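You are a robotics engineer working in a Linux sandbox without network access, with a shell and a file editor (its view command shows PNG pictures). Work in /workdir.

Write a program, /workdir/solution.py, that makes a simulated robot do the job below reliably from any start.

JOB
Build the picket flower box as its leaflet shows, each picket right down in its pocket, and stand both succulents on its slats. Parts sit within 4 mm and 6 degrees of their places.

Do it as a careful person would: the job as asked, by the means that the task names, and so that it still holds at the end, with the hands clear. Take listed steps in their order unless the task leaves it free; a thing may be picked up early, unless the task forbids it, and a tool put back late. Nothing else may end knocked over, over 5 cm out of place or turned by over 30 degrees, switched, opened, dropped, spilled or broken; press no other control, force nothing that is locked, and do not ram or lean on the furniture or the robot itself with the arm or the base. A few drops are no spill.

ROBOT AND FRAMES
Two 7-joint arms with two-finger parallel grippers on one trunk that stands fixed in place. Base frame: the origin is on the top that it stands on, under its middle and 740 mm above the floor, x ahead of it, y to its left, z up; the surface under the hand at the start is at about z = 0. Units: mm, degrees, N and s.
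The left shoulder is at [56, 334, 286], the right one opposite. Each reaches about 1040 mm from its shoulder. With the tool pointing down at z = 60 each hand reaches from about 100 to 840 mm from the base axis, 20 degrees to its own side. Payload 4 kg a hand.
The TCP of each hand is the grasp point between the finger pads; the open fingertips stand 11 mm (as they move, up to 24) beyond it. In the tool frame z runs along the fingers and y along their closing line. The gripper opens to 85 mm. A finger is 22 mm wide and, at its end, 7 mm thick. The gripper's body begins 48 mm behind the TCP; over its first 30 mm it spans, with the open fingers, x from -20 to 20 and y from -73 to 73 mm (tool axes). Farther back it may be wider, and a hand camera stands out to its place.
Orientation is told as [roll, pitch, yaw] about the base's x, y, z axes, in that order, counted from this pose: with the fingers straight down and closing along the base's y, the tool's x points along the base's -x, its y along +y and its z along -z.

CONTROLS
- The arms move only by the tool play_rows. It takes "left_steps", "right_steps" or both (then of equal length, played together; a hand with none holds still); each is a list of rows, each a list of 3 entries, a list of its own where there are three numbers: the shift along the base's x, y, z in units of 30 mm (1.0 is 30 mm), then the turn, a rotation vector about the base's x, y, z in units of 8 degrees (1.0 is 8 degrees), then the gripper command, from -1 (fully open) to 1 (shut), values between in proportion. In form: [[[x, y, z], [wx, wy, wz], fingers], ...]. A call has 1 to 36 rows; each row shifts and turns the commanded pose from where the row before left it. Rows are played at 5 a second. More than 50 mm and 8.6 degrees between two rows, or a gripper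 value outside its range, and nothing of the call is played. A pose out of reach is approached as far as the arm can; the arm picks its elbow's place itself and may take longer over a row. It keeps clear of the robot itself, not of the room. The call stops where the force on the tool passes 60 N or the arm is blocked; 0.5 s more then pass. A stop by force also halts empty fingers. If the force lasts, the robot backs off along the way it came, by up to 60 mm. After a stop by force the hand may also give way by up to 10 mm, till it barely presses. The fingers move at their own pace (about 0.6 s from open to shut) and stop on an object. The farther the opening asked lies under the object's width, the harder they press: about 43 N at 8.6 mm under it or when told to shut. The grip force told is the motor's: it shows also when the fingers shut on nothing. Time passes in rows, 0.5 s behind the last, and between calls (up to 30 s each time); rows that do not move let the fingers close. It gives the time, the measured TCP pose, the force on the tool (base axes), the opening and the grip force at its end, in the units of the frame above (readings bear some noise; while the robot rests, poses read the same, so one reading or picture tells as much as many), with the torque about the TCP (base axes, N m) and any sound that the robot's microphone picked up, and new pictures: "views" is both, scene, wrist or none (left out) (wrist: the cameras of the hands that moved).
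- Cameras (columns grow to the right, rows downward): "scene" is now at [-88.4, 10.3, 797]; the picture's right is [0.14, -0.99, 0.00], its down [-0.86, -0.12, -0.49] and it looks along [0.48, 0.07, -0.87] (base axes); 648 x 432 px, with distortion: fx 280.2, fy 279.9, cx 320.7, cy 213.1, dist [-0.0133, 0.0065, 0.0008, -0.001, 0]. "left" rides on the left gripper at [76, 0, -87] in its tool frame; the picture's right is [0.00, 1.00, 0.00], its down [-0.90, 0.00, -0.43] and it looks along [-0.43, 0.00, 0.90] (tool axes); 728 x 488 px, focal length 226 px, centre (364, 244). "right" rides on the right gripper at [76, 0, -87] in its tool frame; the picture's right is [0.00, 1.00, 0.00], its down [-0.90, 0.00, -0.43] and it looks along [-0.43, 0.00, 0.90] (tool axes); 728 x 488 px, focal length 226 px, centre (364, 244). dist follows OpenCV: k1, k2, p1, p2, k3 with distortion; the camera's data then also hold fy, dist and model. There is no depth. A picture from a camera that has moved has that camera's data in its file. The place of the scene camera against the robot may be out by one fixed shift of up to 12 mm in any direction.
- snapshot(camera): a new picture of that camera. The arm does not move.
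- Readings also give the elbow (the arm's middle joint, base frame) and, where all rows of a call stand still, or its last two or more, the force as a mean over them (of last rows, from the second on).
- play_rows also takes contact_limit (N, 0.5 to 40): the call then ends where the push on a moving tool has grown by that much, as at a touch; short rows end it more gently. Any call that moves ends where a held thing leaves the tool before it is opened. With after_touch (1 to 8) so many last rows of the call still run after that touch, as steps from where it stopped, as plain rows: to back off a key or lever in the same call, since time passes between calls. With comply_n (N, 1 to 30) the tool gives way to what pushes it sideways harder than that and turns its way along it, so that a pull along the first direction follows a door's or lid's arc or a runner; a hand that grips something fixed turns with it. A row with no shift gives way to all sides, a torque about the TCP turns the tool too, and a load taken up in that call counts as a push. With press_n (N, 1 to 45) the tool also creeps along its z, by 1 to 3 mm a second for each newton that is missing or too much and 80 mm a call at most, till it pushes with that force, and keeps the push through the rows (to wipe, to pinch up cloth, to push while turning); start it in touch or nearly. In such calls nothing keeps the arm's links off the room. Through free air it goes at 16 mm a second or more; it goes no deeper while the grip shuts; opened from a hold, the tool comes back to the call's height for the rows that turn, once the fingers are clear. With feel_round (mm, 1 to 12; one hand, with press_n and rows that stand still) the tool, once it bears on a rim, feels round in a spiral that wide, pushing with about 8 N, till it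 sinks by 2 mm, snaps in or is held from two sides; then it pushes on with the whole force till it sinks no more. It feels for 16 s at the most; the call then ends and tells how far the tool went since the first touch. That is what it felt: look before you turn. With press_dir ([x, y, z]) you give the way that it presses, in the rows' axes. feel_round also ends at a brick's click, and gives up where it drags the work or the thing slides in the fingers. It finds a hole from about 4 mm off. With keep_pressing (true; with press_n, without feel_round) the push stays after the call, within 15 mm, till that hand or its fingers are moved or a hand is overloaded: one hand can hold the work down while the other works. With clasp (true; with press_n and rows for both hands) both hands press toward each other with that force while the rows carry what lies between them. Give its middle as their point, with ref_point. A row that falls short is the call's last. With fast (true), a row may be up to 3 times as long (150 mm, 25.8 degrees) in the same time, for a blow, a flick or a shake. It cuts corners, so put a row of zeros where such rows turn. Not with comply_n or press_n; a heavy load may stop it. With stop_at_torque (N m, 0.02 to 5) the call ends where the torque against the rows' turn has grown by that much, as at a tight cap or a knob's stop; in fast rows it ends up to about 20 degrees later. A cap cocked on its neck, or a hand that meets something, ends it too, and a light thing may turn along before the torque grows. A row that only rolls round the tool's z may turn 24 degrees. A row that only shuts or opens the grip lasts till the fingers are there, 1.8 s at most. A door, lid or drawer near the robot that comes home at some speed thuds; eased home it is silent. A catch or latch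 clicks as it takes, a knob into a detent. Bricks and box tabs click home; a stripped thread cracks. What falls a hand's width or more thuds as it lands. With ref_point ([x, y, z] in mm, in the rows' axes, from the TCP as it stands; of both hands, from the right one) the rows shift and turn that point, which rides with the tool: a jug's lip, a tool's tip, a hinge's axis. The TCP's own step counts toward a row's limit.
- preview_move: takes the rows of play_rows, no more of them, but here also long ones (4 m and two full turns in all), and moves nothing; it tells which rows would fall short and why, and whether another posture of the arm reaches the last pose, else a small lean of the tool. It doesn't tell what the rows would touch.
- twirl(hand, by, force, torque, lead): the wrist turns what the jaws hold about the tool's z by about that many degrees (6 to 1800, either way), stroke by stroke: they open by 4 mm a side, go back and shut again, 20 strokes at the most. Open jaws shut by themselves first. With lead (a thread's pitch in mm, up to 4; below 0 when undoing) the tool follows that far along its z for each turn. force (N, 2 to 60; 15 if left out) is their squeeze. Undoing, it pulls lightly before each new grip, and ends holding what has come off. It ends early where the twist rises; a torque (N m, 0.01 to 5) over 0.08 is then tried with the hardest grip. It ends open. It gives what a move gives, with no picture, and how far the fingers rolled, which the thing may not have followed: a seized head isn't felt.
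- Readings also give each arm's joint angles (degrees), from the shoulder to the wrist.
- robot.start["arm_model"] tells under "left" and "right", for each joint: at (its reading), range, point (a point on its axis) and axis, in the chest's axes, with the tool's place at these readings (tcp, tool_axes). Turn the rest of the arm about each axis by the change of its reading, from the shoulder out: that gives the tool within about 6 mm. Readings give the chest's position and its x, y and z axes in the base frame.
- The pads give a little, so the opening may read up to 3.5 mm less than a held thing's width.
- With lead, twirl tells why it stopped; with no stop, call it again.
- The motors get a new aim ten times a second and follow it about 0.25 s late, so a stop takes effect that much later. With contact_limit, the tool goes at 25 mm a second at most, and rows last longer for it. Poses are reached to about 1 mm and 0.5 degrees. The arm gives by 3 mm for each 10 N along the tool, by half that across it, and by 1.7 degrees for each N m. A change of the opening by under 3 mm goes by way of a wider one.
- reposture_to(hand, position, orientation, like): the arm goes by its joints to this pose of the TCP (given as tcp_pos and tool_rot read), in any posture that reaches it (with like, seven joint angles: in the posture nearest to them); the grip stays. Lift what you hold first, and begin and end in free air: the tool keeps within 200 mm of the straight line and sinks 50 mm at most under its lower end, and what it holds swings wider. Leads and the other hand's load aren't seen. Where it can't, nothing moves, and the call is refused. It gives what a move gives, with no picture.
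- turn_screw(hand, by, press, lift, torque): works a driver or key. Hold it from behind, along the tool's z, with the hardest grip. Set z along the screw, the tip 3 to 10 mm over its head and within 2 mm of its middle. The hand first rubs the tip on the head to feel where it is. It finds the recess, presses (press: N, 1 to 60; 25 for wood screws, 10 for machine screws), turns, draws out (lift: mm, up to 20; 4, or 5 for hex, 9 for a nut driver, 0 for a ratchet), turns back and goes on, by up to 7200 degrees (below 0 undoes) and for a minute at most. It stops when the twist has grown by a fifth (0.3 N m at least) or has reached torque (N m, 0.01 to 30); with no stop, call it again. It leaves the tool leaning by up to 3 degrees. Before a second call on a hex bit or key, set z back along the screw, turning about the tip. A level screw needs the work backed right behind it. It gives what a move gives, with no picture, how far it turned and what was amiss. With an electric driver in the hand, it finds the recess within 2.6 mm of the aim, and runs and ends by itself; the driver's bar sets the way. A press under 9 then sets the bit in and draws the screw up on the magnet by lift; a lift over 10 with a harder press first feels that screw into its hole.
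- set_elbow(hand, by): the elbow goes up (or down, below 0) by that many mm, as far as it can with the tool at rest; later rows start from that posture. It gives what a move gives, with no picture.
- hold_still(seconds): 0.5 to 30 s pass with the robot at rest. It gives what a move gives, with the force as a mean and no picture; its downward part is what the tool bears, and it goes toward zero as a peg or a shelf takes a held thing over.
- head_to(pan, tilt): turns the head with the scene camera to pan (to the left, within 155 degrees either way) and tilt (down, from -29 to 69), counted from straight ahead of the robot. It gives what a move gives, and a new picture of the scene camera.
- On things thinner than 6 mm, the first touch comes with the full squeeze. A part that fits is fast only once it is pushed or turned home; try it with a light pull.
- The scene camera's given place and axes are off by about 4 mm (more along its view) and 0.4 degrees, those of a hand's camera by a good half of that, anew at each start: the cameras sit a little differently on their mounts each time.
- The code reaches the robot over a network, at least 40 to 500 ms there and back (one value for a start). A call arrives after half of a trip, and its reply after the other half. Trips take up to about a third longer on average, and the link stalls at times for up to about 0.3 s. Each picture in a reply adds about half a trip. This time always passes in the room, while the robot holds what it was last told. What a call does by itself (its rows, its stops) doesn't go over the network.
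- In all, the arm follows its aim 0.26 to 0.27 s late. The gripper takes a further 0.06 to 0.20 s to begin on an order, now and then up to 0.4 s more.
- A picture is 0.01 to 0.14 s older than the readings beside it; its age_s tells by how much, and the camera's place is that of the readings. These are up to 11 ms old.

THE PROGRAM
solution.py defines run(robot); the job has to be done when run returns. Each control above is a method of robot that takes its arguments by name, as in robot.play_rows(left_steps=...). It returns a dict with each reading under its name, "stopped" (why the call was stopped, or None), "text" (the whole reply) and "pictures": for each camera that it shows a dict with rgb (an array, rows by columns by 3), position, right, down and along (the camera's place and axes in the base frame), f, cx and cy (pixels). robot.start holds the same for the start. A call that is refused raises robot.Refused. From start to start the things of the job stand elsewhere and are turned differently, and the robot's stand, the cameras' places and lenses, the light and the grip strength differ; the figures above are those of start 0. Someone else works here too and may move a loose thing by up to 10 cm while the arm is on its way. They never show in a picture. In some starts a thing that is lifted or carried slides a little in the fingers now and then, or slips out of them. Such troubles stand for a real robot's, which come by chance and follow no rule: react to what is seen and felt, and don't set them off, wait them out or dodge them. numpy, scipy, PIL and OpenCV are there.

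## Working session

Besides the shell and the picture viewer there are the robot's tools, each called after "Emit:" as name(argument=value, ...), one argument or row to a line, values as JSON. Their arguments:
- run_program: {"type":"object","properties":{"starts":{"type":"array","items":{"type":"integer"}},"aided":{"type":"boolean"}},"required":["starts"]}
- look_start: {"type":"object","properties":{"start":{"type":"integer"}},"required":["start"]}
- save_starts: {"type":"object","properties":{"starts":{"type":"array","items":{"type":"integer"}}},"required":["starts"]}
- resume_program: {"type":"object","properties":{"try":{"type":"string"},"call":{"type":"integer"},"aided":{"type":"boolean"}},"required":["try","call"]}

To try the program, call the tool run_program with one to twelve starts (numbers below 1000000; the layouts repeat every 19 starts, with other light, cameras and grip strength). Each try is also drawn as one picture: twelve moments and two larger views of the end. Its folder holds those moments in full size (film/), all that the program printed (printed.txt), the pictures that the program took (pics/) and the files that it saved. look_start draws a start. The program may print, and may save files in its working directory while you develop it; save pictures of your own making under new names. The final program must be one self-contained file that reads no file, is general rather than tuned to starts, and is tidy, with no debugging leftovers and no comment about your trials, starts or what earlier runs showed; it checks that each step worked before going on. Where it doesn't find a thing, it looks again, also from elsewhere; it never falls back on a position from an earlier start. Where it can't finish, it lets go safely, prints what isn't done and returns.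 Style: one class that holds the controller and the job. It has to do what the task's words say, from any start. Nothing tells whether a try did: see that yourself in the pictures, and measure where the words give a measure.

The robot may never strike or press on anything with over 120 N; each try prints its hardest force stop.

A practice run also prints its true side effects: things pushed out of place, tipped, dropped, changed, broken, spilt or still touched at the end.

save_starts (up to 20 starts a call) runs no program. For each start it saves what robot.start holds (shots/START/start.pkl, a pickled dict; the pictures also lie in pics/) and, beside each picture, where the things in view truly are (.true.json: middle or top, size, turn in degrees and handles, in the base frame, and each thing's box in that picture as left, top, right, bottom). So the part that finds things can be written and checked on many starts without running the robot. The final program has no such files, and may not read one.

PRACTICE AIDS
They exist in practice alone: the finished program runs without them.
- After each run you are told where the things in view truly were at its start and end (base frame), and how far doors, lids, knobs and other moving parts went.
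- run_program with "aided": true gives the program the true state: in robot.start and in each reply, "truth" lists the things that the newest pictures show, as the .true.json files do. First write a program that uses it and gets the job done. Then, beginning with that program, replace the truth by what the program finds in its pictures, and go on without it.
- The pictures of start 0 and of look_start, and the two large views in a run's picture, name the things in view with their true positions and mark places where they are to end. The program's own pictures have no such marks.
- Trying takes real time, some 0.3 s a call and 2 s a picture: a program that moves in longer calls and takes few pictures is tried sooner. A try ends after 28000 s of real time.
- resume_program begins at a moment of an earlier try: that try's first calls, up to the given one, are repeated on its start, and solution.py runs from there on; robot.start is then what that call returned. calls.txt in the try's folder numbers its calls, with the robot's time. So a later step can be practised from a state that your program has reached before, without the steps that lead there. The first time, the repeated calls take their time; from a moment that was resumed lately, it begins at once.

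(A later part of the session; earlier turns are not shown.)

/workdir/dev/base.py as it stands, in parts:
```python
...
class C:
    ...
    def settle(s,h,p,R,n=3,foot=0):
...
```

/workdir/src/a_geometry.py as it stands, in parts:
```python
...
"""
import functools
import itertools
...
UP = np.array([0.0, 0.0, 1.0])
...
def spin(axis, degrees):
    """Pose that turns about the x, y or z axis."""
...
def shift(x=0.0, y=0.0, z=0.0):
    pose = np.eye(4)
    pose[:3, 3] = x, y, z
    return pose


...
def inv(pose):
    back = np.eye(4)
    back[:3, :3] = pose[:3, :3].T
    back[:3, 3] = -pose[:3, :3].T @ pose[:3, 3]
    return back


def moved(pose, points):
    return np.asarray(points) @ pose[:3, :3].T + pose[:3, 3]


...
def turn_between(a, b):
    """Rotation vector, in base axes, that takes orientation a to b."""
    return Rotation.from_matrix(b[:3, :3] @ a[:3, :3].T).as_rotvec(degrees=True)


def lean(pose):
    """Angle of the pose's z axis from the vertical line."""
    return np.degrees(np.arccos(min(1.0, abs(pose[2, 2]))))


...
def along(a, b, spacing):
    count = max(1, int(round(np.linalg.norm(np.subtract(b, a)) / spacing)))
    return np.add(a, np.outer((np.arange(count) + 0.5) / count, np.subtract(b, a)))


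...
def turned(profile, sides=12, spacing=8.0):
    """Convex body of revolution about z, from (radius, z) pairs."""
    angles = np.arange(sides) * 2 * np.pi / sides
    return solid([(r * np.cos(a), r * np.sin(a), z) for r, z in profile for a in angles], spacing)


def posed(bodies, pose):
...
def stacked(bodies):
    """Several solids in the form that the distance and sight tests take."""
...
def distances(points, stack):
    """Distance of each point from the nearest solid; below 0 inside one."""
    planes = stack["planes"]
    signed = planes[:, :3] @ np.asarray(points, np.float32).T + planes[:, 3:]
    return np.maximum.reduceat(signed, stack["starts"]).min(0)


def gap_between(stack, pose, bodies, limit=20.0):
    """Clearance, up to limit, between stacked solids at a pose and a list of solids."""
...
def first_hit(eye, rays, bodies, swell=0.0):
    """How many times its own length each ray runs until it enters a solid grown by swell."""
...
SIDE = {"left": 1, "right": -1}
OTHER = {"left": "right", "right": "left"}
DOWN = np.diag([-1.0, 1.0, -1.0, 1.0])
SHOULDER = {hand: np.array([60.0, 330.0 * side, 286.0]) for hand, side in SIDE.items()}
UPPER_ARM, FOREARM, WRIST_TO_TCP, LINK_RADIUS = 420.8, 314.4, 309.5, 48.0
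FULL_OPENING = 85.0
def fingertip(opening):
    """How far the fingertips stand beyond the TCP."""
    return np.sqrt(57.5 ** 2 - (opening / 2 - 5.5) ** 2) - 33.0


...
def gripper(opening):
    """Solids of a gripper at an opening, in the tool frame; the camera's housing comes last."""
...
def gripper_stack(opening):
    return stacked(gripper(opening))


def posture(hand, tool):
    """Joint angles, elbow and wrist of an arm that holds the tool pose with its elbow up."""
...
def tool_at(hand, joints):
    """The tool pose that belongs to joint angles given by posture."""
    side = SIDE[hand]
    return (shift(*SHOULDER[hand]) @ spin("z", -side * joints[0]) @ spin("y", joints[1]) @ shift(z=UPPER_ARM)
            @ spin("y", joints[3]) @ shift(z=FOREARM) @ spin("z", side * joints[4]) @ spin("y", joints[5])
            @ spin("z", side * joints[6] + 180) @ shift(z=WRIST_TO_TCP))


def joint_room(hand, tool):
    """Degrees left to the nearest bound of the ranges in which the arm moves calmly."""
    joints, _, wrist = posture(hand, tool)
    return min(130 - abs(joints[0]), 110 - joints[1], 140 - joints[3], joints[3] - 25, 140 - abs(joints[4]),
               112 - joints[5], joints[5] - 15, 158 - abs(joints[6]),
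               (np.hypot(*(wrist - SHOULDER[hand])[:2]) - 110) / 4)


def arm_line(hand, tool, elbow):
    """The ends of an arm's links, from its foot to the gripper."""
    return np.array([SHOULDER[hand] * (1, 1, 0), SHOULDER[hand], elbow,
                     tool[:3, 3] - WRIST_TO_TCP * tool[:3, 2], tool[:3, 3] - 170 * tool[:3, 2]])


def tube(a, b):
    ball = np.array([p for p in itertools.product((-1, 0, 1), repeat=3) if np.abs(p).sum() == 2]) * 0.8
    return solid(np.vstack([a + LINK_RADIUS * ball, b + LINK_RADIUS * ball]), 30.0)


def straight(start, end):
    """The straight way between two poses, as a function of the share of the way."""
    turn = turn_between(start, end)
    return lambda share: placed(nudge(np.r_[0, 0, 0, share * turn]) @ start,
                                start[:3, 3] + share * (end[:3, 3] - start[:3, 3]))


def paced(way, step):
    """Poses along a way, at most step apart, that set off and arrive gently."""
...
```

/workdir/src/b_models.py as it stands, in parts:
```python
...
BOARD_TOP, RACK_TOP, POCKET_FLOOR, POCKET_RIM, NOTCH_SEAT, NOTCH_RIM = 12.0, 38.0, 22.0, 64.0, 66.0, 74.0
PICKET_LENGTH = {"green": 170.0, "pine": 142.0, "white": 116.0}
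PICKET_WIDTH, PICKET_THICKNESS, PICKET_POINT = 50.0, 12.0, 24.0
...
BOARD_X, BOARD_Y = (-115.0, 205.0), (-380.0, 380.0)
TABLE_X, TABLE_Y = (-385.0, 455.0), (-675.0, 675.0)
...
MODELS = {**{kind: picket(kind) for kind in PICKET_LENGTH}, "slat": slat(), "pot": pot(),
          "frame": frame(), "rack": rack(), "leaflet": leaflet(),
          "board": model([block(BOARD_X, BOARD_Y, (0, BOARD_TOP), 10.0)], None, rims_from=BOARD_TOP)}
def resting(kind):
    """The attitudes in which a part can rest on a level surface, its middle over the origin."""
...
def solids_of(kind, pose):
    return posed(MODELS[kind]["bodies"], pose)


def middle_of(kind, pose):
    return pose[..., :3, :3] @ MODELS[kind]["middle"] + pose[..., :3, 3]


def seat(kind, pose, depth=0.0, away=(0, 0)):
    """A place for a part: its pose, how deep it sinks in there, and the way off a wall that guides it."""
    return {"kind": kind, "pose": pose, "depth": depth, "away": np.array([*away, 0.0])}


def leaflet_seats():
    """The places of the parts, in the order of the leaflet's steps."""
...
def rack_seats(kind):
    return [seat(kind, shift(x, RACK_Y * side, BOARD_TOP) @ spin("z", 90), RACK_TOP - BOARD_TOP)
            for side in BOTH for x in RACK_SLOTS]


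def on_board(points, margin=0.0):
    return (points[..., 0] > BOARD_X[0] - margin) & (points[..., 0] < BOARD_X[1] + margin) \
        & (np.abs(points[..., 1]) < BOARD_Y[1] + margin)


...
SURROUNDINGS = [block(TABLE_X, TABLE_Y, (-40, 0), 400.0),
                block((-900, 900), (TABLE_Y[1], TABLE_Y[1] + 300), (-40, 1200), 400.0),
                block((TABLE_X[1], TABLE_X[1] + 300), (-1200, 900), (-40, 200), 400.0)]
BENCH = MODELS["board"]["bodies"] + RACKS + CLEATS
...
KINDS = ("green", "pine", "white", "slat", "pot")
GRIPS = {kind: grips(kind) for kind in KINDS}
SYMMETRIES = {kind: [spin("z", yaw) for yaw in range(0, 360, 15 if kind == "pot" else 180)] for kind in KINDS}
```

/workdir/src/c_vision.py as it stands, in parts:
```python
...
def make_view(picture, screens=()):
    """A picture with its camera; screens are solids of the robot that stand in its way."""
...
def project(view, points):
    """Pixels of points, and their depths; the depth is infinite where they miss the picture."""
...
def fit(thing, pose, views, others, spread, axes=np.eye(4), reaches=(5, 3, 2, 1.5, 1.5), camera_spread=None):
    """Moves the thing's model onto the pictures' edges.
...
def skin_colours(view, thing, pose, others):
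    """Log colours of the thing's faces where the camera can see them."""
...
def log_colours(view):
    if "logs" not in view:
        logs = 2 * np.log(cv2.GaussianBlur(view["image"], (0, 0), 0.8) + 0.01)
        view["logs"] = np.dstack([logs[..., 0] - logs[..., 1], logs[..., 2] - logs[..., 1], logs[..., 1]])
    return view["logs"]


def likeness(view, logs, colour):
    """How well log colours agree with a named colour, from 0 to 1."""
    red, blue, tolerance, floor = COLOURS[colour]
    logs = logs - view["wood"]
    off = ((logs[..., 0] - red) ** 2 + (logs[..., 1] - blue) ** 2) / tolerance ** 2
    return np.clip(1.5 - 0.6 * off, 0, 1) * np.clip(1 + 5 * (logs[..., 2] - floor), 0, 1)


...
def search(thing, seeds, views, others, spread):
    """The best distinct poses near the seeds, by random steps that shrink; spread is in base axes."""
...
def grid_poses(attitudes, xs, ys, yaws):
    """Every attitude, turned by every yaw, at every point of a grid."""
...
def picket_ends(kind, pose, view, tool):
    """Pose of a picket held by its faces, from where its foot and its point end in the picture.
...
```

```bash
cd /workdir; cat > src/d_job.py <<'E'

# ---------------------------------------------------------------- the controller and the job

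# Likely errors of a pose (x, y, z, then the turns about them), by the way in which the part rests.
LEVEL, ROUND = (4, 4, 0, 0, 0, 4), (4, 4, 0, 0, 0, 0)
SLOTTED, TUMBLED = (1.5, 1.5, 0, 1.5, 1.5, 0.7), (4, 4, 4, 4, 4, 4)
# Where a part is tried, one after the other, when it meets a rim: along it, across it, and turned.
TRIALS = ((0, 0, 0), (0, 0, 0), (1.2, 0, 0), (-1.2, 0, 0), (0, 1.2, 0), (0, -1.2, 0), (2.4, 0, 0), (-2.4, 0, 0),
          (0, 0, 0.9), (0, 0, -0.9), (1.2, 1.2, 0), (-1.2, -1.2, 0), (1.2, -1.2, 0), (-1.2, 1.2, 0))
NAMES = {"green": "green picket", "pine": "pine picket", "white": "white picket", "slat": "slat", "pot": "succulent"}


class FlowerBox:
    """Drives the robot and does the job. Poses are kept in the coordinates of the box's frame.

    A step that fails raises RuntimeError; the job then lets go, looks again and tries anew.
    """

    def __init__(self, robot):
        self.robot = robot
        self.state = robot.start
        self.site = {}  # the frame's pose in the base frame, as each camera and its arm measure it
        self.mount = {camera: np.eye(4) for camera in (*SIDE, "scene")}
        self.wood = {}  # the frame's colour in each camera
        self.opening = dict.fromkeys(SIDE, FULL_OPENING)
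        self.fixed = BENCH + MODELS["frame"]["bodies"] + SURROUNDINGS
        self.seats = leaflet_seats()
        self.parts = []
        self.hand = None  # the hand that is out of its parking place
        self.held = None  # the part in that hand
        self.in_hand = np.eye(4)

    # ------------------------------------------------------------ what is where

    def tool(self, hand):
        pose = shift(*self.state[hand + "_tcp_pos"])
        pose[:3, :3] = Rotation.from_euler("xyz", self.state[hand + "_tool_rot"], degrees=True).as_matrix()
        return inv(self.site[hand]) @ pose @ DOWN

    def gap(self, hand):
        return self.state[hand + "_finger_gap"]

    def room(self, hand, tool):
        return joint_room(hand, self.site[hand] @ tool)

    def arm(self, hand):
        """Solids of an arm as it stands: its four links, then the gripper."""
        site, tool = self.site[hand], self.tool(hand)
        ends = moved(inv(site), arm_line(hand, site @ tool, self.state[hand + "_elbow"]))
        return [tube(a, b) for a, b in zip(ends, ends[1:])] + posed(gripper(round(self.gap(hand))), tool)

    def solids(self, but=None):
        """Everything on the table, except for the given part and the one in the hand."""
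        return self.fixed + [body for part in self.parts if part is not but and part is not self.held
                             and not part["lost"] for body in solids_of(part["kind"], part["pose"])]

    def obstacles(self, hand, but=None):
        """What a hand must keep off, and the same in stacked form for its arm; the other hand is parked."""
        other = OTHER[hand]
        site, parked = self.site[other], self.parking(other)
        ends = moved(inv(site), arm_line(other, site @ parked, posture(other, site @ parked)[1]))
        foot = moved(inv(self.site[hand]), [SHOULDER[hand] * (1, 1, 0), SHOULDER[hand]])
        bodies = self.solids(but) + [tube(a, b) for a, b in zip(ends, ends[1:])] + posed(gripper(85), parked)
        return bodies + [tube(*foot)], stacked(bodies)

    def clearance(self, hand, tool, opening, obstacles, limit=8.0):
        """Least distance of a gripper from the obstacles; negative too where its arm comes near them."""
        site = self.site[hand]
        ends = moved(inv(site), arm_line(hand, site @ tool, posture(hand, site @ tool)[1]))
        line = np.vstack([along(a, b, 35.0) for a, b in zip(ends[1:], ends[2:])] + [ends[2:]])
        if distances(line, obstacles[1]).min() < LINK_RADIUS + 20:
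            return -1.0
        return gap_between(gripper_stack(round(opening)), tool, obstacles[0], limit)

    def parking(self, hand):
        pose = self.site[hand] @ shift(y=440 * SIDE[hand])
        return inv(self.site[hand]) @ shift(340, pose[1, 3], 340) @ spin("z", 180) @ DOWN

    # ------------------------------------------------------------ moving

    def follow(self, hand, poses, **options):
        """Moves a hand through poses and lets it settle. Tells whether it ended at a touch."""
        finger = 1 - 2 * self.opening[hand] / FULL_OPENING
        path = [self.site[hand] @ pose for pose in (self.tool(hand), *poses)]
        rows = [[((b[:3, 3] - a[:3, 3]) / 30).tolist(), (turn_between(a, b) / 8).tolist(), finger]
                for a, b in zip(path, path[1:] + path[-1:] * 2)]
        rows.append(rows[-1])
        for first in range(0, len(rows), 36):
            self.state = self.robot.play_rows(**{hand + "_steps": rows[first:first + 36]}, **options)
            stopped = self.state["stopped"]
            if self.held and self.gap(hand) < self.held["width"] - 6:
                self.held.update(pose=self.tool(hand) @ self.in_hand, lost=True)
                self.held = None
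                raise RuntimeError("the part slipped out of the fingers")
            if stopped and "contact_limit" in options:
                return True
            if stopped:
                raise RuntimeError("the arm was stopped: " + str(stopped))
        if np.linalg.norm((self.site[hand] @ self.tool(hand) - path[-1])[:3, 3]) > 12:
            raise RuntimeError("the arm fell short of its aim")
        return False

    def glide(self, hand, target, step=20.0, **options):
        return self.follow(hand, paced(straight(self.tool(hand), target), step), **options)

    def lift(self, hand, height, step=20.0, **options):
        return self.glide(hand, shift(z=height) @ self.tool(hand), step, **options)

    def aim(self, hand, target, point=(0, 0, 0), tolerance=0.35):
        """Goes to a pose and corrects until a point of the tool frame stands true."""
        for _ in range(5):
            tool = self.tool(hand)
            error = moved(target, point) - moved(tool, point)
            askew = np.abs(turn_between(tool, target)).max() > 0.55
            if not askew and np.abs(error[:2]).max() < tolerance and abs(error[2]) < max(tolerance, 1):
                return
            gain = 0.6 if np.linalg.norm(error) < 1.5 else 1.0
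            self.glide(hand, target if askew else shift(*gain * error) @ tool, 10.0)

    def set_fingers(self, hand, opening):
        self.opening[hand] = opening
        self.follow(hand, [self.tool(hand)])

    def route(self, hand, target, opening):
        """The lowest free way to a pose: straight up, across by an even turn of the joints, straight down."""
        site, start, obstacles = self.site[hand], self.tool(hand), self.obstacles(hand)
        shape = gripper_stack(round(max(opening, self.gap(hand))))["points"]
        if self.held:
            load = MODELS[self.held["kind"]]["stack"]
            shape = np.vstack([shape, moved(self.in_hand, load["points"])])

        def is_free(tool):
            return self.clearance(hand, tool, max(opening, self.gap(hand)), obstacles, 15.0) > 14 and not (
                self.held and gap_between(load, tool @ self.in_hand, obstacles[0], 21.0) < 20)

        for height in range(100, 341, 20):
            high = [shift(z=max(0.0, height - moved(pose, shape)[:, 2].min())) @ pose for pose in (start, target)]
            if min(self.room(hand, pose) for pose in high) < -4:
                continue
            first, last = (posture(hand, site @ pose)[0] for pose in high)
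            across = paced(lambda share: inv(site) @ tool_at(hand, first + share * (last - first)), 30.0)
            if all(is_free(tool) for tool in across[::-1] + high[:1]):
                return paced(straight(start, high[0]), 25.0), across + paced(straight(high[1], target), 25.0)
        raise RuntimeError("no free way for the " + hand + " hand")

    def travel(self, hand, target, opening=None):
        """Takes a hand to a pose, after the other one has made way."""
        if self.hand not in (None, hand):
            self.park()
        self.hand = hand
        rise, rest = self.route(hand, target, self.gap(hand) if opening is None else opening)
        self.follow(hand, rise)
        if abs(self.state[hand + "_joint angles"][2]) > 50 and self.tool(hand)[2, 3] > 250 and not self.held:
            self.reposture(hand, self.tool(hand))
        if opening is not None:
            self.opening[hand] = opening
        self.follow(hand, rest)

    def park(self):
        if self.hand:
            self.travel(self.hand, self.parking(self.hand), FULL_OPENING)
            if abs(self.state[self.hand + "_joint angles"][2]) > 30:
                self.reposture(self.hand, self.parking(self.hand))
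            self.hand = None

    def reposture(self, hand, target):
        """Goes to a pose in free air by the joints, so that the elbow ends up high."""
        pose = self.site[hand] @ target
        angles = Rotation.from_matrix((pose @ DOWN)[:3, :3]).as_euler("xyz", degrees=True)
        self.state = self.robot.reposture_to(hand=hand, position=pose[:3, 3].tolist(), orientation=angles.tolist(),
                                             like=posture(hand, pose)[0].tolist())

    # ------------------------------------------------------------ seeing

    def look(self, camera):
        screens = [body for hand in SIDE if hand in self.site for body in self.arm(hand)[:None if hand != camera else 1]]
        if camera in SIDE:
            screens += posed(gripper(round(self.gap(camera)))[:-3], self.tool(camera))
        view = make_view(self.robot.snapshot(camera=camera)["pictures"][camera], screens)
        view["pose"] = inv(self.site[camera]) @ view["given"] @ self.mount[camera]
        view["wood"] = self.wood.get(camera)
        return view

    def look_down(self, point, height=290.0, hand=None, yaws=range(0, 360, 30)):
        """A picture from a hand's camera held right over a point."""
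        options = []
        for candidate in [hand] if hand else SIDE:
            for yaw in yaws:
                tool = shift(point[0], point[1], height) @ spin("z", yaw) @ DOWN @ shift(x=-60)
                if self.room(candidate, tool) > 0:
                    options.append((np.linalg.norm(moved(self.site[candidate], tool[:3, 3]) - SHOULDER[candidate]) / 10
                                    - min(self.room(candidate, tool), 40) - 10 * (candidate == self.hand), candidate, tool))
        for _, candidate, tool in sorted(options, key=lambda option: option[0]):
            if self.clearance(candidate, tool, FULL_OPENING, self.obstacles(candidate), 20.0) >= 20:
                self.travel(candidate, tool, FULL_OPENING)
                return [self.look(candidate)]
        return []

    def find_bench(self):
        """Finds the board and the frame with the head's camera, and the leaflet behind them."""
        seeds = grid_poses([np.eye(4)], np.arange(150, 500, 10), np.arange(-320, 321, 10), np.arange(-32, 33, 4))
        for pan, tilt in ((0, 60), (20, 55), (-20, 55), (0, 45)):
            self.state = self.robot.head_to(pan=pan, tilt=tilt)
            view = make_view(self.robot.snapshot(camera="scene")["pictures"]["scene"])
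            for pose, _ in search(MODELS["board"], seeds, [view], [], (5, 5, 0, 0, 0, 2))[:4]:
                pose, support, seen = fit(MODELS["frame"], pose, [view], [], (8, 8, 8, 0, 0, 2), reaches=(3, 2, 1.5, 1.5))
                wood = np.median(skin_colours(view, MODELS["frame"], pose, []), axis=0)
                board = np.median(skin_colours(view, MODELS["board"], pose, []), axis=0)
                if support > 0.7 and seen > 0.5 and (wood - board) @ (1, -1, 0) > 0.08:
                    self.site = {"scene": pose, **dict.fromkeys(SIDE, shift(z=-pose[2, 3]) @ pose)}
                    self.wood["scene"] = wood
                    return
        raise RuntimeError("the frame was not found")

    def find_leaflet(self):
        """Adds the leaflet, which stands behind the board, and the head's post to what must not be touched."""
        seeds = grid_poses([np.eye(4)], np.arange(310, 350, 5), np.arange(-300, 301, 5), np.arange(-6, 7, 2))
        pose = search(MODELS["leaflet"], seeds, [self.look("scene")], [], (2, 3, 0, 0, 0, 1))[0][0]
        post = posed([turned([(50, 0), (50, 900)], spacing=30.0)], inv(self.site["scene"]))
        self.fixed = self.fixed + solids_of("leaflet", shift(BOARD_X[1] + 108, pose[1, 3])) + post

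    def calibrate(self, hand):
        """Measures the frame and the mount of a hand's camera, from two views a quarter turn apart."""
        frame = MODELS["frame"]
        for start in ((0, 0), (-40, 40), (40, -40)):
            views = self.look_down(start, 270.0, hand)
            seeds = grid_poses([np.eye(4)], np.arange(-50, 51, 5), np.arange(-50, 51, 5), np.arange(-6, 7, 2))
            pose = search({**frame, "colour": None}, seeds, views, [], (2, 2, 0, 0, 0, 1))[0][0]
            pose, support, _ = fit(frame, pose, views, [], (5, 5, 0, 0, 0, 2), camera_spread=(2, 2, 4, 0.3, 0.3, 0.3))
            if support < 0.7:
                continue
            self.site[hand] = self.site[hand] @ pose
            self.mount[hand] = inv(views[0]["given"]) @ self.site[hand] @ inv(pose) @ views[0]["pose"]
            views[0]["pose"] = inv(pose) @ views[0]["pose"]
            for x, y, yaw in ((-15, 0, 180), (0, -10 * SIDE[hand], -90 * SIDE[hand])):
                self.travel(hand, shift(x, y, 190) @ spin("z", yaw) @ DOWN)
                views.append(self.look(hand))
            pose, support, _ = fit(frame, np.eye(4), views, [], (5, 5, 0, 0, 0, 2), camera_spread=(2, 2, 3, 0.3, 0.3, 0.3))
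            if support < 0.7:
                continue
            self.mount[hand] = inv(views[0]["given"]) @ self.site[hand] @ views[0]["pose"]
            self.site[hand] = self.site[hand] @ pose
            self.wood[hand] = np.median(np.vstack([skin_colours(view, frame, pose, []) for view in views]), axis=0)
            for view in views:
                view.update(pose=inv(pose) @ view["pose"], wood=self.wood[hand])
            return views
        raise RuntimeError("the " + hand + " camera did not find the frame")

    def track_frame(self, hand, view):
        """Corrects a hand's idea of where the frame is, from a close view."""
        parts = [body for part in self.parts for body in solids_of(part["kind"], part["pose"])]
        pose, support, seen = fit(MODELS["frame"], np.eye(4), [view], parts, (0.5, 0.5, 0, 0, 0, 0.2), reaches=(2.5, 1.5, 1.5))
        if support > 0.7 and seen > 0.15:
            self.site[hand] = self.site[hand] @ pose

    def track_load(self, hand, view):
        """Corrects the pose of the held part in the fingers, where it may have slid."""
        kind, tool = self.held["kind"], self.tool(hand)
        pose = tool @ self.in_hand
        if self.held["width"] == PICKET_THICKNESS:
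            if abs(self.in_hand[2, 2]) > 0.75:
                seen = picket_ends(kind, pose, view, tool)
                pose = seen if np.linalg.norm((seen - pose)[:3, 3]) > 2.5 else straight(pose, seen)(0.5)
            pose = fit(MODELS[kind], pose, [view], [], (0, 0.3, 0, 0, 0, 0), tool, (2, 1.5))[0]
        else:
            fits = [fit(MODELS[kind], shift(z=-slide) @ pose, [view], [], (1.5, 0.3, 1.5, 0, 2, 0.2), tool)
                    for slide in (0, 4, 8, 12)]
            best, support, _ = max(fits, key=lambda f: f[1] - 0.01 * np.linalg.norm((f[0] - pose)[:3, 3]))
            pose = best if support > 0.5 else pose
        self.in_hand, self.held["pose"] = inv(tool) @ pose, pose

    def judge(self, kind, pose, spread, views, others):
        """Fits a part to the views. Gives its pose and a mark that is above 0 where the fit convinces."""
        thing = MODELS[kind]
        pose, support, seen = fit(thing, pose, views, others, spread, reaches=(4, 3, 2, 1.5))
        tints = np.concatenate([likeness(view, skin_colours(view, thing, pose, others), thing["colour"]) for view in views])
        tint = tints.mean() if len(tints) else 0.0
        return pose, min(support - 0.55, 0.6 * (tint - 0.5), seen - 0.15) + 0.01 * support

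    def spot(self, kind, views, families, but=None, wanted=1):
        """Searches the views for parts of a kind; families holds pairs of seed poses and their spread."""
        thing, others, hits, found = MODELS[kind], self.solids(but), [], []
        whole = stacked(others)
        tints = [cv2.dilate(likeness(view, log_colours(view), thing["colour"]), np.ones((21, 21) if kind == "pot" else (5, 5)))
                 for view in views]
        for seeds, spread in families:
            middles, likely = middle_of(kind, seeds), np.zeros(len(seeds), bool)
            for view, tint in zip(views, tints):
                pixels, depth = project(view, middles)
                u, v = np.where(np.isfinite(depth)[:, None], pixels, 0).astype(int).T
                likely |= (tint[v, u] > 0.5) & np.isfinite(depth)
            if not likely.any():
                continue
            leaders = [(pose, merit) for pose, merit in search(thing, seeds[likely], views, others, np.multiply(spread, 1.2))
                       if merit > 0 and distances([middle_of(kind, pose)], whole)[0] > 0]
            for pose, merit in leaders[:6 * wanted]:
                pose, mark = self.judge(kind, pose, spread, views, others)
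                if mark > 0 and gap_between(thing["stack"], pose, others) > -4:
                    hits.append((merit + mark - 0.15 * (spread == TUMBLED), pose, spread))
        for _, pose, spread in sorted(hits, key=lambda hit: -hit[0]):
            if all(gap_between(thing["stack"], pose, solids_of(kind, f["pose"])) > -2 for f in found):
                found.append({"kind": kind, "pose": pose, "spread": spread, "lost": False, "seat": None})
        return found[:wanted]

    def resting_places(self, kind, centre, radius):
        """Seed poses of a part that stands in a slot or pocket, or rests on the table, near a point."""
        xs, ys = (np.arange(max(c - radius, low + 20), min(c + radius, high - 20), 8.0)
                  for c, (low, high) in zip(centre, (TABLE_X, TABLE_Y)))
        families = []
        for attitude in resting(kind):
            upright_pot = kind == "pot" and lean(attitude) < 1
            seeds = grid_poses([attitude], xs, ys, [0] if upright_pot else range(0, 180 if kind == "slat" else 360, 12))
            seeds[on_board(middle_of(kind, seeds)), 2, 3] += BOARD_TOP
            families.append((seeds, ROUND if upright_pot else LEVEL))
        if kind in PICKET_LENGTH:
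            slots = rack_seats(kind) + [place for place in self.seats if place["kind"] in PICKET_LENGTH]
            families.append((np.array([slot["pose"] for slot in slots]), SLOTTED))
        return families

    @staticmethod
    def tumbled_places(kind, centre, radius):
        """Seed poses of a part that lies anyhow on other things, near a point."""
        chance = np.random.default_rng(2)
        count = 150000
        seeds = np.tile(np.eye(4), (count, 1, 1))
        seeds[:, :3, :3] = Rotation.random(count, random_state=2).as_matrix()
        seeds[:, :2, 3] = centre[:2] + chance.uniform(-radius, radius, (count, 2)) - middle_of(kind, seeds)[:, :2]
        corners = np.vstack([body["corners"] for body in MODELS[kind]["bodies"]])[::4 if kind == "pot" else 1]
        seeds[:, 2, 3] = chance.uniform(0, 90, count) - (seeds[:, 2, :3] @ corners.T).min(1)
        return [(seeds, TUMBLED)]

    def survey(self):
        """Calibrates both hands and takes stock of all the parts."""
        views = []
        for hand in ("right", "left"):
            views += self.calibrate(hand)[:1]
            views += self.look_down((40, 320 * SIDE[hand]), hand=hand)
        self.park()
        views.append(self.look("scene"))
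        for kind in KINDS:
            families = [(np.array([slot["pose"] for slot in rack_seats(kind)]), SLOTTED)] if kind in PICKET_LENGTH \
                else self.resting_places(kind, (0, 0), 700)
            self.parts += self.spot(kind, views, families, wanted=sum(place["kind"] == kind for place in self.seats))

    def hunt(self, part):
        """Looks for a lost part from several sides, first where it was last, then all over the table."""
        kind, centre, views = part["kind"], middle_of(part["kind"], part["pose"]), []
        lookouts = [(centre[:2] + offset, 200) for offset in ((0, 0), (-70, 90), (70, -90), (-70, -90), (70, 90))]
        lookouts += [(np.array((x, y)), 260) for y in (-480, -240, 0, 240, 480) for x in (-150, 100)]
        for point, radius in lookouts:
            views = views[-2:] + self.look_down(point)
            if len(views) < 2:
                continue
            near = centre if radius == 200 else point
            found = self.spot(kind, views, self.resting_places(kind, near[:2], radius)
                              + self.tumbled_places(kind, near, 0.7 * radius), part)
            if found:
                part.update(found[0])
                return
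        self.parts.remove(part)
        raise RuntimeError("a " + NAMES[kind] + " was not found")

    def confirm(self, part, views):
        """Measures a part anew. Tells whether it is still about where it was; else it is searched for."""
        kind, before = part["kind"], part["pose"]
        pose, mark = self.judge(kind, before, part["spread"], views, self.solids(part))
        found = [] if part["spread"] in (SLOTTED, TUMBLED) and mark > 0 else \
            self.spot(kind, views, self.resting_places(kind, middle_of(kind, before)[:2], 130), part)
        if found:
            part.update(found[0], seat=part["seat"])
        elif mark > 0:
            part["pose"] = pose
        else:
            part["lost"] = True
        return not part["lost"] and self.is_at(part, before, 6.0, 8.0)

    @staticmethod
    def is_at(part, pose, distance, angle):
        kind = part["kind"]
        askew = np.degrees(np.arccos(np.clip(part["pose"][:3, 2] @ pose[:3, 2], -1, 1))) if kind == "pot" else \
            min(np.linalg.norm(turn_between(part["pose"], pose @ twin)) for twin in SYMMETRIES[kind])
        return np.linalg.norm(middle_of(kind, part["pose"]) - middle_of(kind, pose)) < distance and askew < angle

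    # ------------------------------------------------------------ planning

    @staticmethod
    def way_out(tool):
        """The direction nearest to straight up in which the fingers slide off what lies between them."""
        way = UP - tool[:3, 1] * tool[2, 1]
        return way / np.linalg.norm(way)

    def stances(self, hand, kind, pose, grip):
        """Tool poses within the arm's reach that hold a part at a pose by a grip, the easiest first."""
        out = []
        for twin in SYMMETRIES[kind]:
            tool = pose @ twin @ grip["pose"]
            if tool[2, 2] > -0.1 or abs(tool[2, 1]) > 0.6:
                continue
            room = self.room(hand, tool)
            if room > 0 and min(self.room(hand, shift(z=z) @ tool) for z in (70, 150)) > -2:
                span = np.linalg.norm(moved(self.site[hand], tool[:3, 3]) - SHOULDER[hand])
                out.append((0.8 * lean(tool) + 100 * abs(tool[2, 1]) + 1.5 * max(0, 15 - room) + 0.04 * span, tool))
        return sorted(out, key=lambda stance: stance[0])

    def free_stance(self, hand, stances, width, obstacles):
        """The best of the stances that open fingers can enter and leave: its cost, tool pose and opening."""
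        best = None
        for cost, tool in stances:
            if best and cost > best[0]:
                break
            for play, penalty in ((18, 0), (9, 12)):
                least = 6.0
                for out, opening in ((0, width), *((out, width + play) for out in (0, 12, 25, 40, 60, 85, 110, 140))):
                    at = shift(*out * self.way_out(tool)) @ tool
                    least = min(least, self.clearance(hand, at, opening, obstacles, 6.0))
                    if least < 1.0:
                        break
                total = cost + penalty + 5 * (6 - least)
                if least >= 1.0 and (not best or total < best[0]):
                    best = (total, tool, width + play)
        return best

    def transfer(self, part, start, place, memo):
        """The best way for one hand to take a part from a pose to a seat, or None."""
        kind, options, best = part["kind"], [], None

        def recall(work, hand, index, pose):
            key = (work, hand, index, pose.tobytes())
            if key not in memo:
                grip = GRIPS[kind][index]
                if hand not in memo:
                    memo[hand] = self.obstacles(hand, part)
                memo[key] = self.stances(hand, kind, pose, grip) if work == "reach" else \
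                    self.free_stance(hand, recall("reach", hand, index, pose), grip["width"], memo[hand])
            return memo[key]

        for hand, (index, grip) in itertools.product(SIDE, enumerate(GRIPS[kind])):
            take = recall("reach", hand, index, start)
            leave = take and recall("reach", hand, index, place["pose"])
            if leave:
                extra = grip["cost"] + 4 * (hand != self.hand)
                options.append((extra + take[0][0] + leave[0][0], extra, hand, index))
        for least, extra, hand, index in sorted(options):
            if best and least > best["cost"]:
                break
            take = recall("free", hand, index, start)
            leave = take and recall("free", hand, index, place["pose"])
            if leave and (not best or extra + take[0] + leave[0] < best["cost"]):
                grip = inv(start) @ take[1]
                best = {"cost": extra + take[0] + leave[0], "part": part, "hand": hand, "grip": grip,
                        "width": GRIPS[kind][index]["width"], "opening": take[2], "release": leave[2],
                        "place": place, "target": leave[1] @ inv(grip)}
        return best

    def free_spots(self, part, attitude, yaws, count):
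        """Seats for a part on the board or the table, well clear of all else, the nearest to it first."""
        kind, standing = part["kind"], [body for body in self.solids(part) if body["high"][2] > BOARD_TOP]
        poses = grid_poses([attitude], np.arange(-170, 171, 48), np.arange(-560, 561, 40), yaws)
        poses = poses[np.argsort(np.linalg.norm(middle_of(kind, poses)[:, :2] - middle_of(kind, part["pose"])[:2]
                                                - (120, 0), axis=1), kind="stable")]
        spots, stack = [], MODELS[kind]["stack"]
        for pose in poses:
            points = moved(pose, stack["points"][::10])
            if on_board(points, -10).all():
                pose = shift(z=BOARD_TOP) @ pose
            elif on_board(points, 25).any():
                continue
            apart = all(np.linalg.norm((pose - spot["pose"])[:3, 3]) > 60 or np.abs(pose - spot["pose"])[:3, :3].max() > 0.1
                        for spot in spots)
            if apart and gap_between(stack, pose, standing, 36.0) > 35:
                spots.append(seat(kind, pose))
            if len(spots) == count:
                break
        return spots

    def stages(self, part):
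        """Seats where a part can be put down the right way up, to be taken again by another grip."""
        kind = part["kind"]
        if kind not in PICKET_LENGTH:
            return self.free_spots(part, resting(kind)[0], [0] if kind == "pot" else [0, 90], 10)
        return [slot for slot in rack_seats(kind) if gap_between(MODELS[kind]["stack"], shift(z=1) @ slot["pose"],
                                                                 self.solids(part)) > -1]

    def detour(self, part, place):
        """The first of several moves that take a part to its seat by way of other places, or None."""
        memo, stages = {}, self.stages(part)

        def via_stage(start):
            moves = [self.transfer(part, start, stage, memo) for stage in stages]
            for move in sorted(filter(None, moves), key=lambda move: move["cost"]):
                if self.transfer(part, move["place"]["pose"], place, memo):
                    return move
            return None

        move = via_stage(part["pose"])
        if move or part["kind"] == "slat":
            return move
        spots = self.free_spots(part, resting(part["kind"])[1], range(0, 360, 45), 32)
        moves = sorted(filter(None, (self.transfer(part, part["pose"], spot, memo) for spot in spots)),
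                       key=lambda move: move["cost"])
        return next((move for move in moves if via_stage(move["place"]["pose"])), None)

    # ------------------------------------------------------------ handling

    def over(self, part, tool, opening):
        """The pose on the way out from a grip at which the fingers have just left the part."""
        way = self.way_out(tool)
        top = moved(part["pose"], MODELS[part["kind"]]["stack"]["points"])[:, 2].max()
        tips = moved(tool, gripper_stack(round(opening))["points"])[:, 2].min()
        return shift(*way * min(130.0, (top + 18 - tips) / way[2])) @ tool

    def pick(self, move):
        """Takes a part after a last look at it. Tells whether it did; the part may have been moved."""
        part, hand, opening = move["part"], move["hand"], move["opening"]
        planned = part["pose"] @ move["grip"]
        self.travel(hand, self.over(part, planned, opening), opening)
        if not self.confirm(part, [self.look(hand)]):
            return False
        tool = min((part["pose"] @ twin @ move["grip"] for twin in SYMMETRIES[part["kind"]]),
                   key=lambda tool: np.linalg.norm(turn_between(tool, planned)))
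        if self.clearance(hand, tool, opening, self.obstacles(hand, part)) < 0.3:
            return False
        self.aim(hand, self.over(part, tool, opening), tolerance=1.5)
        if self.glide(hand, tool, 4.0, contact_limit=6):
            part["lost"] = True
            raise RuntimeError("the fingers met something on the way down")
        self.aim(hand, tool, tolerance=0.6)
        self.set_fingers(hand, 0.0)
        if not -4.5 < self.gap(hand) - move["width"] < 2.5:
            part["lost"] = True
            self.set_fingers(hand, opening)
            raise RuntimeError("the fingers did not close on the part")
        error = inv(tool) @ self.tool(hand)
        self.in_hand = inv(shift(error[0, 3], 0, error[2, 3]) @ spin("y", turn_between(np.eye(4), error)[1])) \
            @ inv(tool) @ part["pose"]
        part.update(width=move["width"], seat=None)
        self.held = part
        if self.lift(hand, 48 if part["spread"] == SLOTTED else 15, 5.0, contact_limit=20):
            self.release(hand, opening)
            raise RuntimeError("the part is stuck")
        return True

    def sink(self, hand, target, height, step, limit):
        """Lowers the held part to a height over its target, or to a touch; gives the height it came to."""
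        def above():
            return (self.tool(hand) @ self.in_hand - target)[2, 3]
        self.lift(hand, height - above(), step, contact_limit=limit)
        return above()

    def put(self, hand, place, target):
        """Brings the held part down into a seat, by sight and by touch. Tells whether it is right down."""
        depth, away, flat = place["depth"], place["away"], self.held["kind"] == "slat"
        hover = shift(*1.5 * away + (depth + 24) * UP) @ target
        self.travel(hand, hover @ inv(self.in_hand))
        for attempt, (x, y, yaw) in enumerate(TRIALS if depth else TRIALS[:2]):
            self.aim(hand, hover @ inv(self.in_hand), self.in_hand[:3, 3], 1.5)
            view = self.look(hand)
            self.track_load(hand, view)
            self.track_frame(hand, view)
            trial = shift(*-away * (0.7 if attempt else 0.2)) @ target @ shift(x, y) @ spin("z", yaw)
            tool, point = trial @ inv(self.in_hand), self.in_hand[:3, 3]
            if self.room(hand, tool) < -4 or self.clearance(hand, tool, self.gap(hand), self.obstacles(hand)) < 0:
                return False
            if away.any():
                self.aim(hand, hover @ inv(self.in_hand), point, 0.8)
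                if self.sink(hand, target, depth + 5, 3.0, 4) > depth + 8:
                    continue
            self.aim(hand, shift(z=depth + (4 if depth else 10)) @ tool, point, 0.35 if depth else 0.7)
            if depth:
                height = self.sink(hand, target, depth - 6, 1.2, 2.5 if flat else 5)
                if height > depth - 3.5:
                    continue
                if height > 10:
                    self.sink(hand, target, 5, 5.0, 12)
            height = self.sink(hand, target, -9, 1.2, 4)
            if -8 < height < (2.5 if flat else 5):
                return True
        return False

    def release(self, hand, opening):
        """Lets go of the held part and draws the fingers off it."""
        part, self.held = self.held, None
        part["pose"] = self.tool(hand) @ self.in_hand
        self.set_fingers(hand, opening)
        self.glide(hand, self.over(part, self.tool(hand), opening), 10.0)

    def carry_out(self, move):
        """Picks, puts down, lets go and checks by sight where the part has come to rest."""
        part, hand, place = move["part"], move["hand"], move["place"]
        if not self.pick(move):
            return
        if not self.put(hand, place, move["target"]):
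            raise RuntimeError("the part did not go into its place")
        self.release(hand, move["release"])
        part.update(pose=move["target"], spread=SLOTTED if place["depth"] else ROUND if lean(move["target"]) < 1
                    and part["kind"] == "pot" else LEVEL)
        self.lift(hand, 30)
        if any(place is final for final in self.seats):
            self.inspect(part, place, [self.look(hand)])
        else:
            self.confirm(part, [self.look(hand)])

    def inspect(self, part, place, views):
        """Counts a part as placed only if the views show it in its seat."""
        kind = part["kind"]
        spread = (4, 4, 0, 0, 0, 0) if kind == "pot" else (1.5, 1.5, 1.5, 1.5, 1.5, 1)
        part["pose"], mark = self.judge(kind, part["pose"], spread, views, self.solids(part))
        part["lost"] = mark <= 0
        part["seat"] = place if mark > 0 and self.is_at(part, place["pose"], 3.2, 2.0 if kind == "slat" else 4.0) else None

    def drag(self, part, place):
        """Slides a part that the fingers can't get round into the open, by a fingertip on its top."""
        kind, pose = part["kind"], part["pose"]
        stack, others = MODELS[kind]["stack"], [body for body in self.solids(part) if body["high"][2] > pose[2, 3] + 2]
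        middle = middle_of(kind, pose)
        top = 300 * (1 - first_hit(middle + 300 * UP, [-300 * UP], solids_of(kind, pose))[0]) + middle[2]
        now = gap_between(stack, pose, others, 40.0)
        ways = [length * spin("z", angle)[:3, 0] for length in (25, 45) for angle in range(0, 360, 30)]
        ways = [way for way in ways if min(gap_between(stack, shift(*share * way) @ pose, others, 40.0)
                                           for share in (0.3, 0.6, 1)) >= min(now, 5.0) - 1]
        for way in sorted(ways, key=lambda way: 0.1 * np.linalg.norm(way) - gap_between(stack, shift(*way) @ pose, others, 30.0)):
            options = []
            for hand, yaw, tilt in itertools.product(SIDE, range(0, 360, 30), (0, -15, 15, -30, 30)):
                tool = shift(middle[0], middle[1], top) @ spin("z", yaw) @ DOWN @ spin("y", tilt) @ shift(z=-fingertip(0))
                if min(self.room(hand, shift(*share * way + z * UP) @ tool) for share in (0, 1) for z in (0, 120)) > 0:
                    options.append((abs(tilt) + 0.02 * np.linalg.norm(moved(self.site[hand], middle) - SHOULDER[hand]), hand, tool))
            obstacles = {hand: self.obstacles(hand, part) for hand in SIDE}
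            for _, hand, tool in sorted(options, key=lambda option: option[0]):
                if all(self.clearance(hand, shift(*share * way + z * UP) @ tool, 0, obstacles[hand]) > 3
                       for share in (0, 1) for z in (0, 30, 60, 100, 140)):
                    self.travel(hand, shift(z=30) @ tool, 0.0)
                    if self.lift(hand, -38, 2.0, contact_limit=4):
                        self.glide(hand, shift(*way) @ shift(z=-1) @ self.tool(hand), 3.0, contact_limit=20)
                    self.lift(hand, 60)
                    self.confirm(part, self.look_down(middle + way, 200.0) or [self.look(hand)])
                    return
        raise RuntimeError("the " + NAMES[kind] + " can't be reached")

    def recover(self):
        """After a failed step: puts down what the hand holds, opens it and raises it."""
        hand, part = self.hand, self.held
        if part:
            self.lift(hand, 50, 5.0, contact_limit=15)
            obstacles = self.obstacles(hand)
            for place in self.stages(part) + self.free_spots(part, resting(part["kind"])[1], range(0, 360, 45), 24):
                for twin in SYMMETRIES[part["kind"]]:
                    tool = place["pose"] @ twin @ inv(self.in_hand)
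                    stance = self.room(hand, tool) > 5 and tool[2, 2] < -0.3 \
                        and self.free_stance(hand, [(0, tool)], part["width"], obstacles)
                    if stance and self.put(hand, place, place["pose"] @ twin):
                        self.release(hand, stance[2])
                        part["lost"] = True
                        return
            raise RuntimeError("no place to put the part down")
        if hand:
            self.set_fingers(hand, max(self.opening[hand], min(FULL_OPENING, self.gap(hand) + 10)))
            self.lift(hand, 40, 5.0, contact_limit=15)

    # ------------------------------------------------------------ the job

    def is_filled(self, place):
        return any(part["seat"] is place for part in self.parts)

    def advance(self, place):
        """Makes one move towards filling a seat."""
        kind = place["kind"]
        for part in [part for part in self.parts if part["lost"]]:
            self.hunt(part)
            for other in self.seats:
                if other["kind"] == part["kind"] and self.is_at(part, other["pose"], 3.0, 2.0):
                    part["seat"] = other
        if self.is_filled(place):
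            return
        loose = [part for part in self.parts if part["kind"] == kind and not part["seat"]]
        if not loose:
            self.parts.append({"kind": kind, "pose": shift(y=300 if kind == "slat" else -300), "lost": True, "seat": None})
            return
        astray = [part for part in loose if part["spread"] == TUMBLED or np.abs(part["pose"][:2, 3]).max() < 130]
        moves = [self.transfer(part, part["pose"], place, {}) for part in astray or loose]
        move = min(filter(None, moves), default=None,
                   key=lambda move: move["cost"] + 0.05 * np.linalg.norm((move["part"]["pose"] - place["pose"])[:3, 3]))
        move = move or next(filter(None, (self.detour(part, place) for part in astray or loose)), None)
        if move:
            self.carry_out(move)
        else:
            self.drag((astray or loose)[0], place)

    def fill(self, place):
        for _ in range(12):
            if self.is_filled(place):
                return
            try:
                if self.held:
                    self.recover()
                self.advance(place)
            except (RuntimeError, self.robot.Refused):
                with contextlib.suppress(RuntimeError, self.robot.Refused):
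                    self.recover()

    def prepare(self):
        """Finds the bench and brings both arms to their parking places, elbows up."""
        self.find_bench()
        for hand in SIDE:
            base = self.site[hand] @ self.tool(hand)
            self.glide(hand, shift(min(0, 440 - base[0, 3]), 0, max(0, 370 - base[2, 3])) @ self.tool(hand))
            self.reposture(hand, self.parking(hand))
        self.find_leaflet()

    def run(self):
        try:
            self.prepare()
            self.survey()
            for place in self.seats:
                self.fill(place)
            self.park()
        except (RuntimeError, self.robot.Refused) as trouble:
            print("Stopped early:", trouble)
        for place in self.seats:
            if not self.is_filled(place):
                print("Not done: the %s at x %.0f, y %.0f of the frame" % (NAMES[place["kind"]], *place["pose"][:2, 3]))


def run(robot):
    FlowerBox(robot).run()
E
sed -i 's/^import functools/import contextlib\nimport functools/' src/a_geometry.py
cat > dev/tail.py <<'E'


# ================================================================ DEV ONLY
import pickle, time, traceback, copy
np.set_printoptions(suppress=True, precision=1, linewidth=220)
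LOG, TRACE, SHORT = [], [], []
def _six(p): return np.r_[p[:3,3],Rotation.from_matrix(p[:3,:3]).as_rotvec(degrees=True)].round(1)
def _fmt(x):
    if isinstance(x,np.ndarray): return str(_six(x)) if x.shape==(4,4) else str(x) if x.size<10 else 'arr'
    if isinstance(x,dict):
        if 'image' in x: return 'view%d'%x.get('n',-1)
        if 'grip' in x: return 'move(%s %s cost %.0f grip %s open %.0f/%.0f to %s)'%(x['hand'],_fmt(x['part']),x['cost'],_fmt(inv(x['grip'])),x['opening'],x['release'],_fmt(x['target']))
        if 'lost' in x: return '<%s %s %s%s%s>'%(x['kind'],_fmt(x['pose']),{LEVEL:'L',ROUND:'R',SLOTTED:'S',TUMBLED:'T'}.get(x.get('spread')),' LOST'*bool(x['lost']),' seated'*bool(x['seat']))
        if 'depth' in x: return 'seat(%s %s)'%(x['kind'],x['pose'][:3,3])
        return '{..}'
    if isinstance(x,(list,tuple)): return '['+', '.join(map(_fmt,x))+']' if len(x)<7 else '[%d]'%len(x)
    if isinstance(x,float): return '%.2f'%x
    return str(x)
class Proxy:
    def __init__(s,r): s.r=r; s.Refused=r.Refused; s.start=r.start; s.n=0; s.truth=None
    def __getattr__(s,name):
        f=getattr(s.r,name)
        def g(**k):
            s.n+=1
            st=f(**k)
            if 'text' in st and name!='snapshot':
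                extra=[l for l in st['text'].split('\n') if not l.startswith(('left_','right_','clock','chest','head','left joints','right joints','scene','truth'))]
                extra=[l[:150] for l in extra if l.strip()]
                if extra: TRACE.append('        !! %d %s %s'%(s.n,name,extra))
                if st['stopped'] and 'contact_limit' not in k: SHORT.append('%d STOP %s'%(s.n,str(st['stopped'])[:90]))
            if name=='snapshot': s.truth=st.get('truth'); s.pic=st['pictures'][k['camera']]
            return st
        return g
DEPTH=[0]
def _trace(name,after=None):
    f=getattr(FlowerBox,name)
    def g(s,*a,**k):
        TRACE.append('  '*DEPTH[0]+'%d %s(%s)'%(s.robot.n,name,', '.join(map(_fmt,a))));at=len(TRACE)-1;DEPTH[0]+=1;t=time.process_time()
        try: r=f(s,*a,**k)
        except Exception as e:
            TRACE[at]+=' RAISED %s'%e
            if not getattr(e,'told',0): e.told=1; SHORT.append('%d %s RAISED %s'%(s.robot.n,name,str(e)[:140]))
            raise
        finally: DEPTH[0]-=1
        t=time.process_time()-t
        TRACE[at]+=' -> %s %s%s'%(_fmt(r),after(s,a,r) if after else '',' cpu%.0f'%t if t>3 else '')
        if name in('hunt','drag','detour') or (name in('pick','put') and not r) or (name=='inspect' and not a[0]['seat']): SHORT.append(TRACE[at].strip()[:210])
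        return r
    setattr(FlowerBox,name,g)
_look=FlowerBox.look
def look(s,cam):
    v=_look(s,cam);v['n']=len(LOG);p=dict(s.robot.pic);p['rgb']=cv2.imencode('.png',p['rgb'])[1]
    LOG.append(dict(cam=cam,call=s.robot.n,pic=p,truth=s.robot.truth,st={k:x for k,x in s.state.items() if k not in('pictures','truth')},
        job=copy.deepcopy({k:x for k,x in s.__dict__.items() if k not in('robot','state','fixed')}),extra=s.fixed[-2:]))
    return v
FlowerBox.look=look
_q=lambda s,a,r:'q'+str(np.round(s.state[a[0]+'_joint angles']).astype(int))
for _n,_a in dict(find_bench=None,calibrate=lambda s,a,r:_fmt([s.site[a[0]],s.mount[a[0]]]),survey=None,spot=None,judge=None,hunt=lambda s,a,r:_fmt(a[0]),
    confirm=lambda s,a,r:_fmt(a[0]),inspect=lambda s,a,r:_fmt(a[0]),pick=lambda s,a,r:'gap %.1f'%s.gap(a[0]['hand']),put=None,release=None,drag=lambda s,a,r:_fmt(a[0]),detour=None,recover=None,fill=None,
    travel=_q,reposture=_q,track_load=lambda s,a,r:_fmt(s.in_hand),track_frame=lambda s,a,r:_fmt(s.site[a[0]]),
    sink=lambda s,a,r:'off %s F %s T %s'%((s.tool(a[0])@s.in_hand-a[1])[:2,3],s.state[a[0]+'_contact_force'],s.state[a[0]+'_torque'])).items(): _trace(_n,_a)
def run(robot):
    job=FlowerBox(Proxy(robot))
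    try:
        SCRIPT(job)
    except Exception:
        SHORT.append(traceback.format_exc()[-900:])
    finally:
        with contextlib.suppress(Exception): job.look('scene')
        pickle.dump(LOG,open('log.pkl','wb')); open('trace.txt','w').write('\n'.join(TRACE))
        print('\n'.join(SHORT[:16])); print('calls',job.robot.n,'clock',job.state['clock'],'probes',sum('track_load' in t for t in TRACE))
def SCRIPT(job): job.run()
E
cat > dev/build.sh <<'E'
#!/bin/bash
cd /workdir; cat src/a_geometry.py src/b_models.py src/c_vision.py src/d_job.py > dev/final.py
cat dev/final.py "$@" > solution.py; python -c "import ast;ast.parse(open('solution.py').read())"; wc -l solution.py
E
chmod +x dev/build.sh; dev/build.sh dev/tail.py; time python solution.py
```

```text
1517 solution.py
real	0m0.458s
user	0m0.540s
sys	0m0.042s
```

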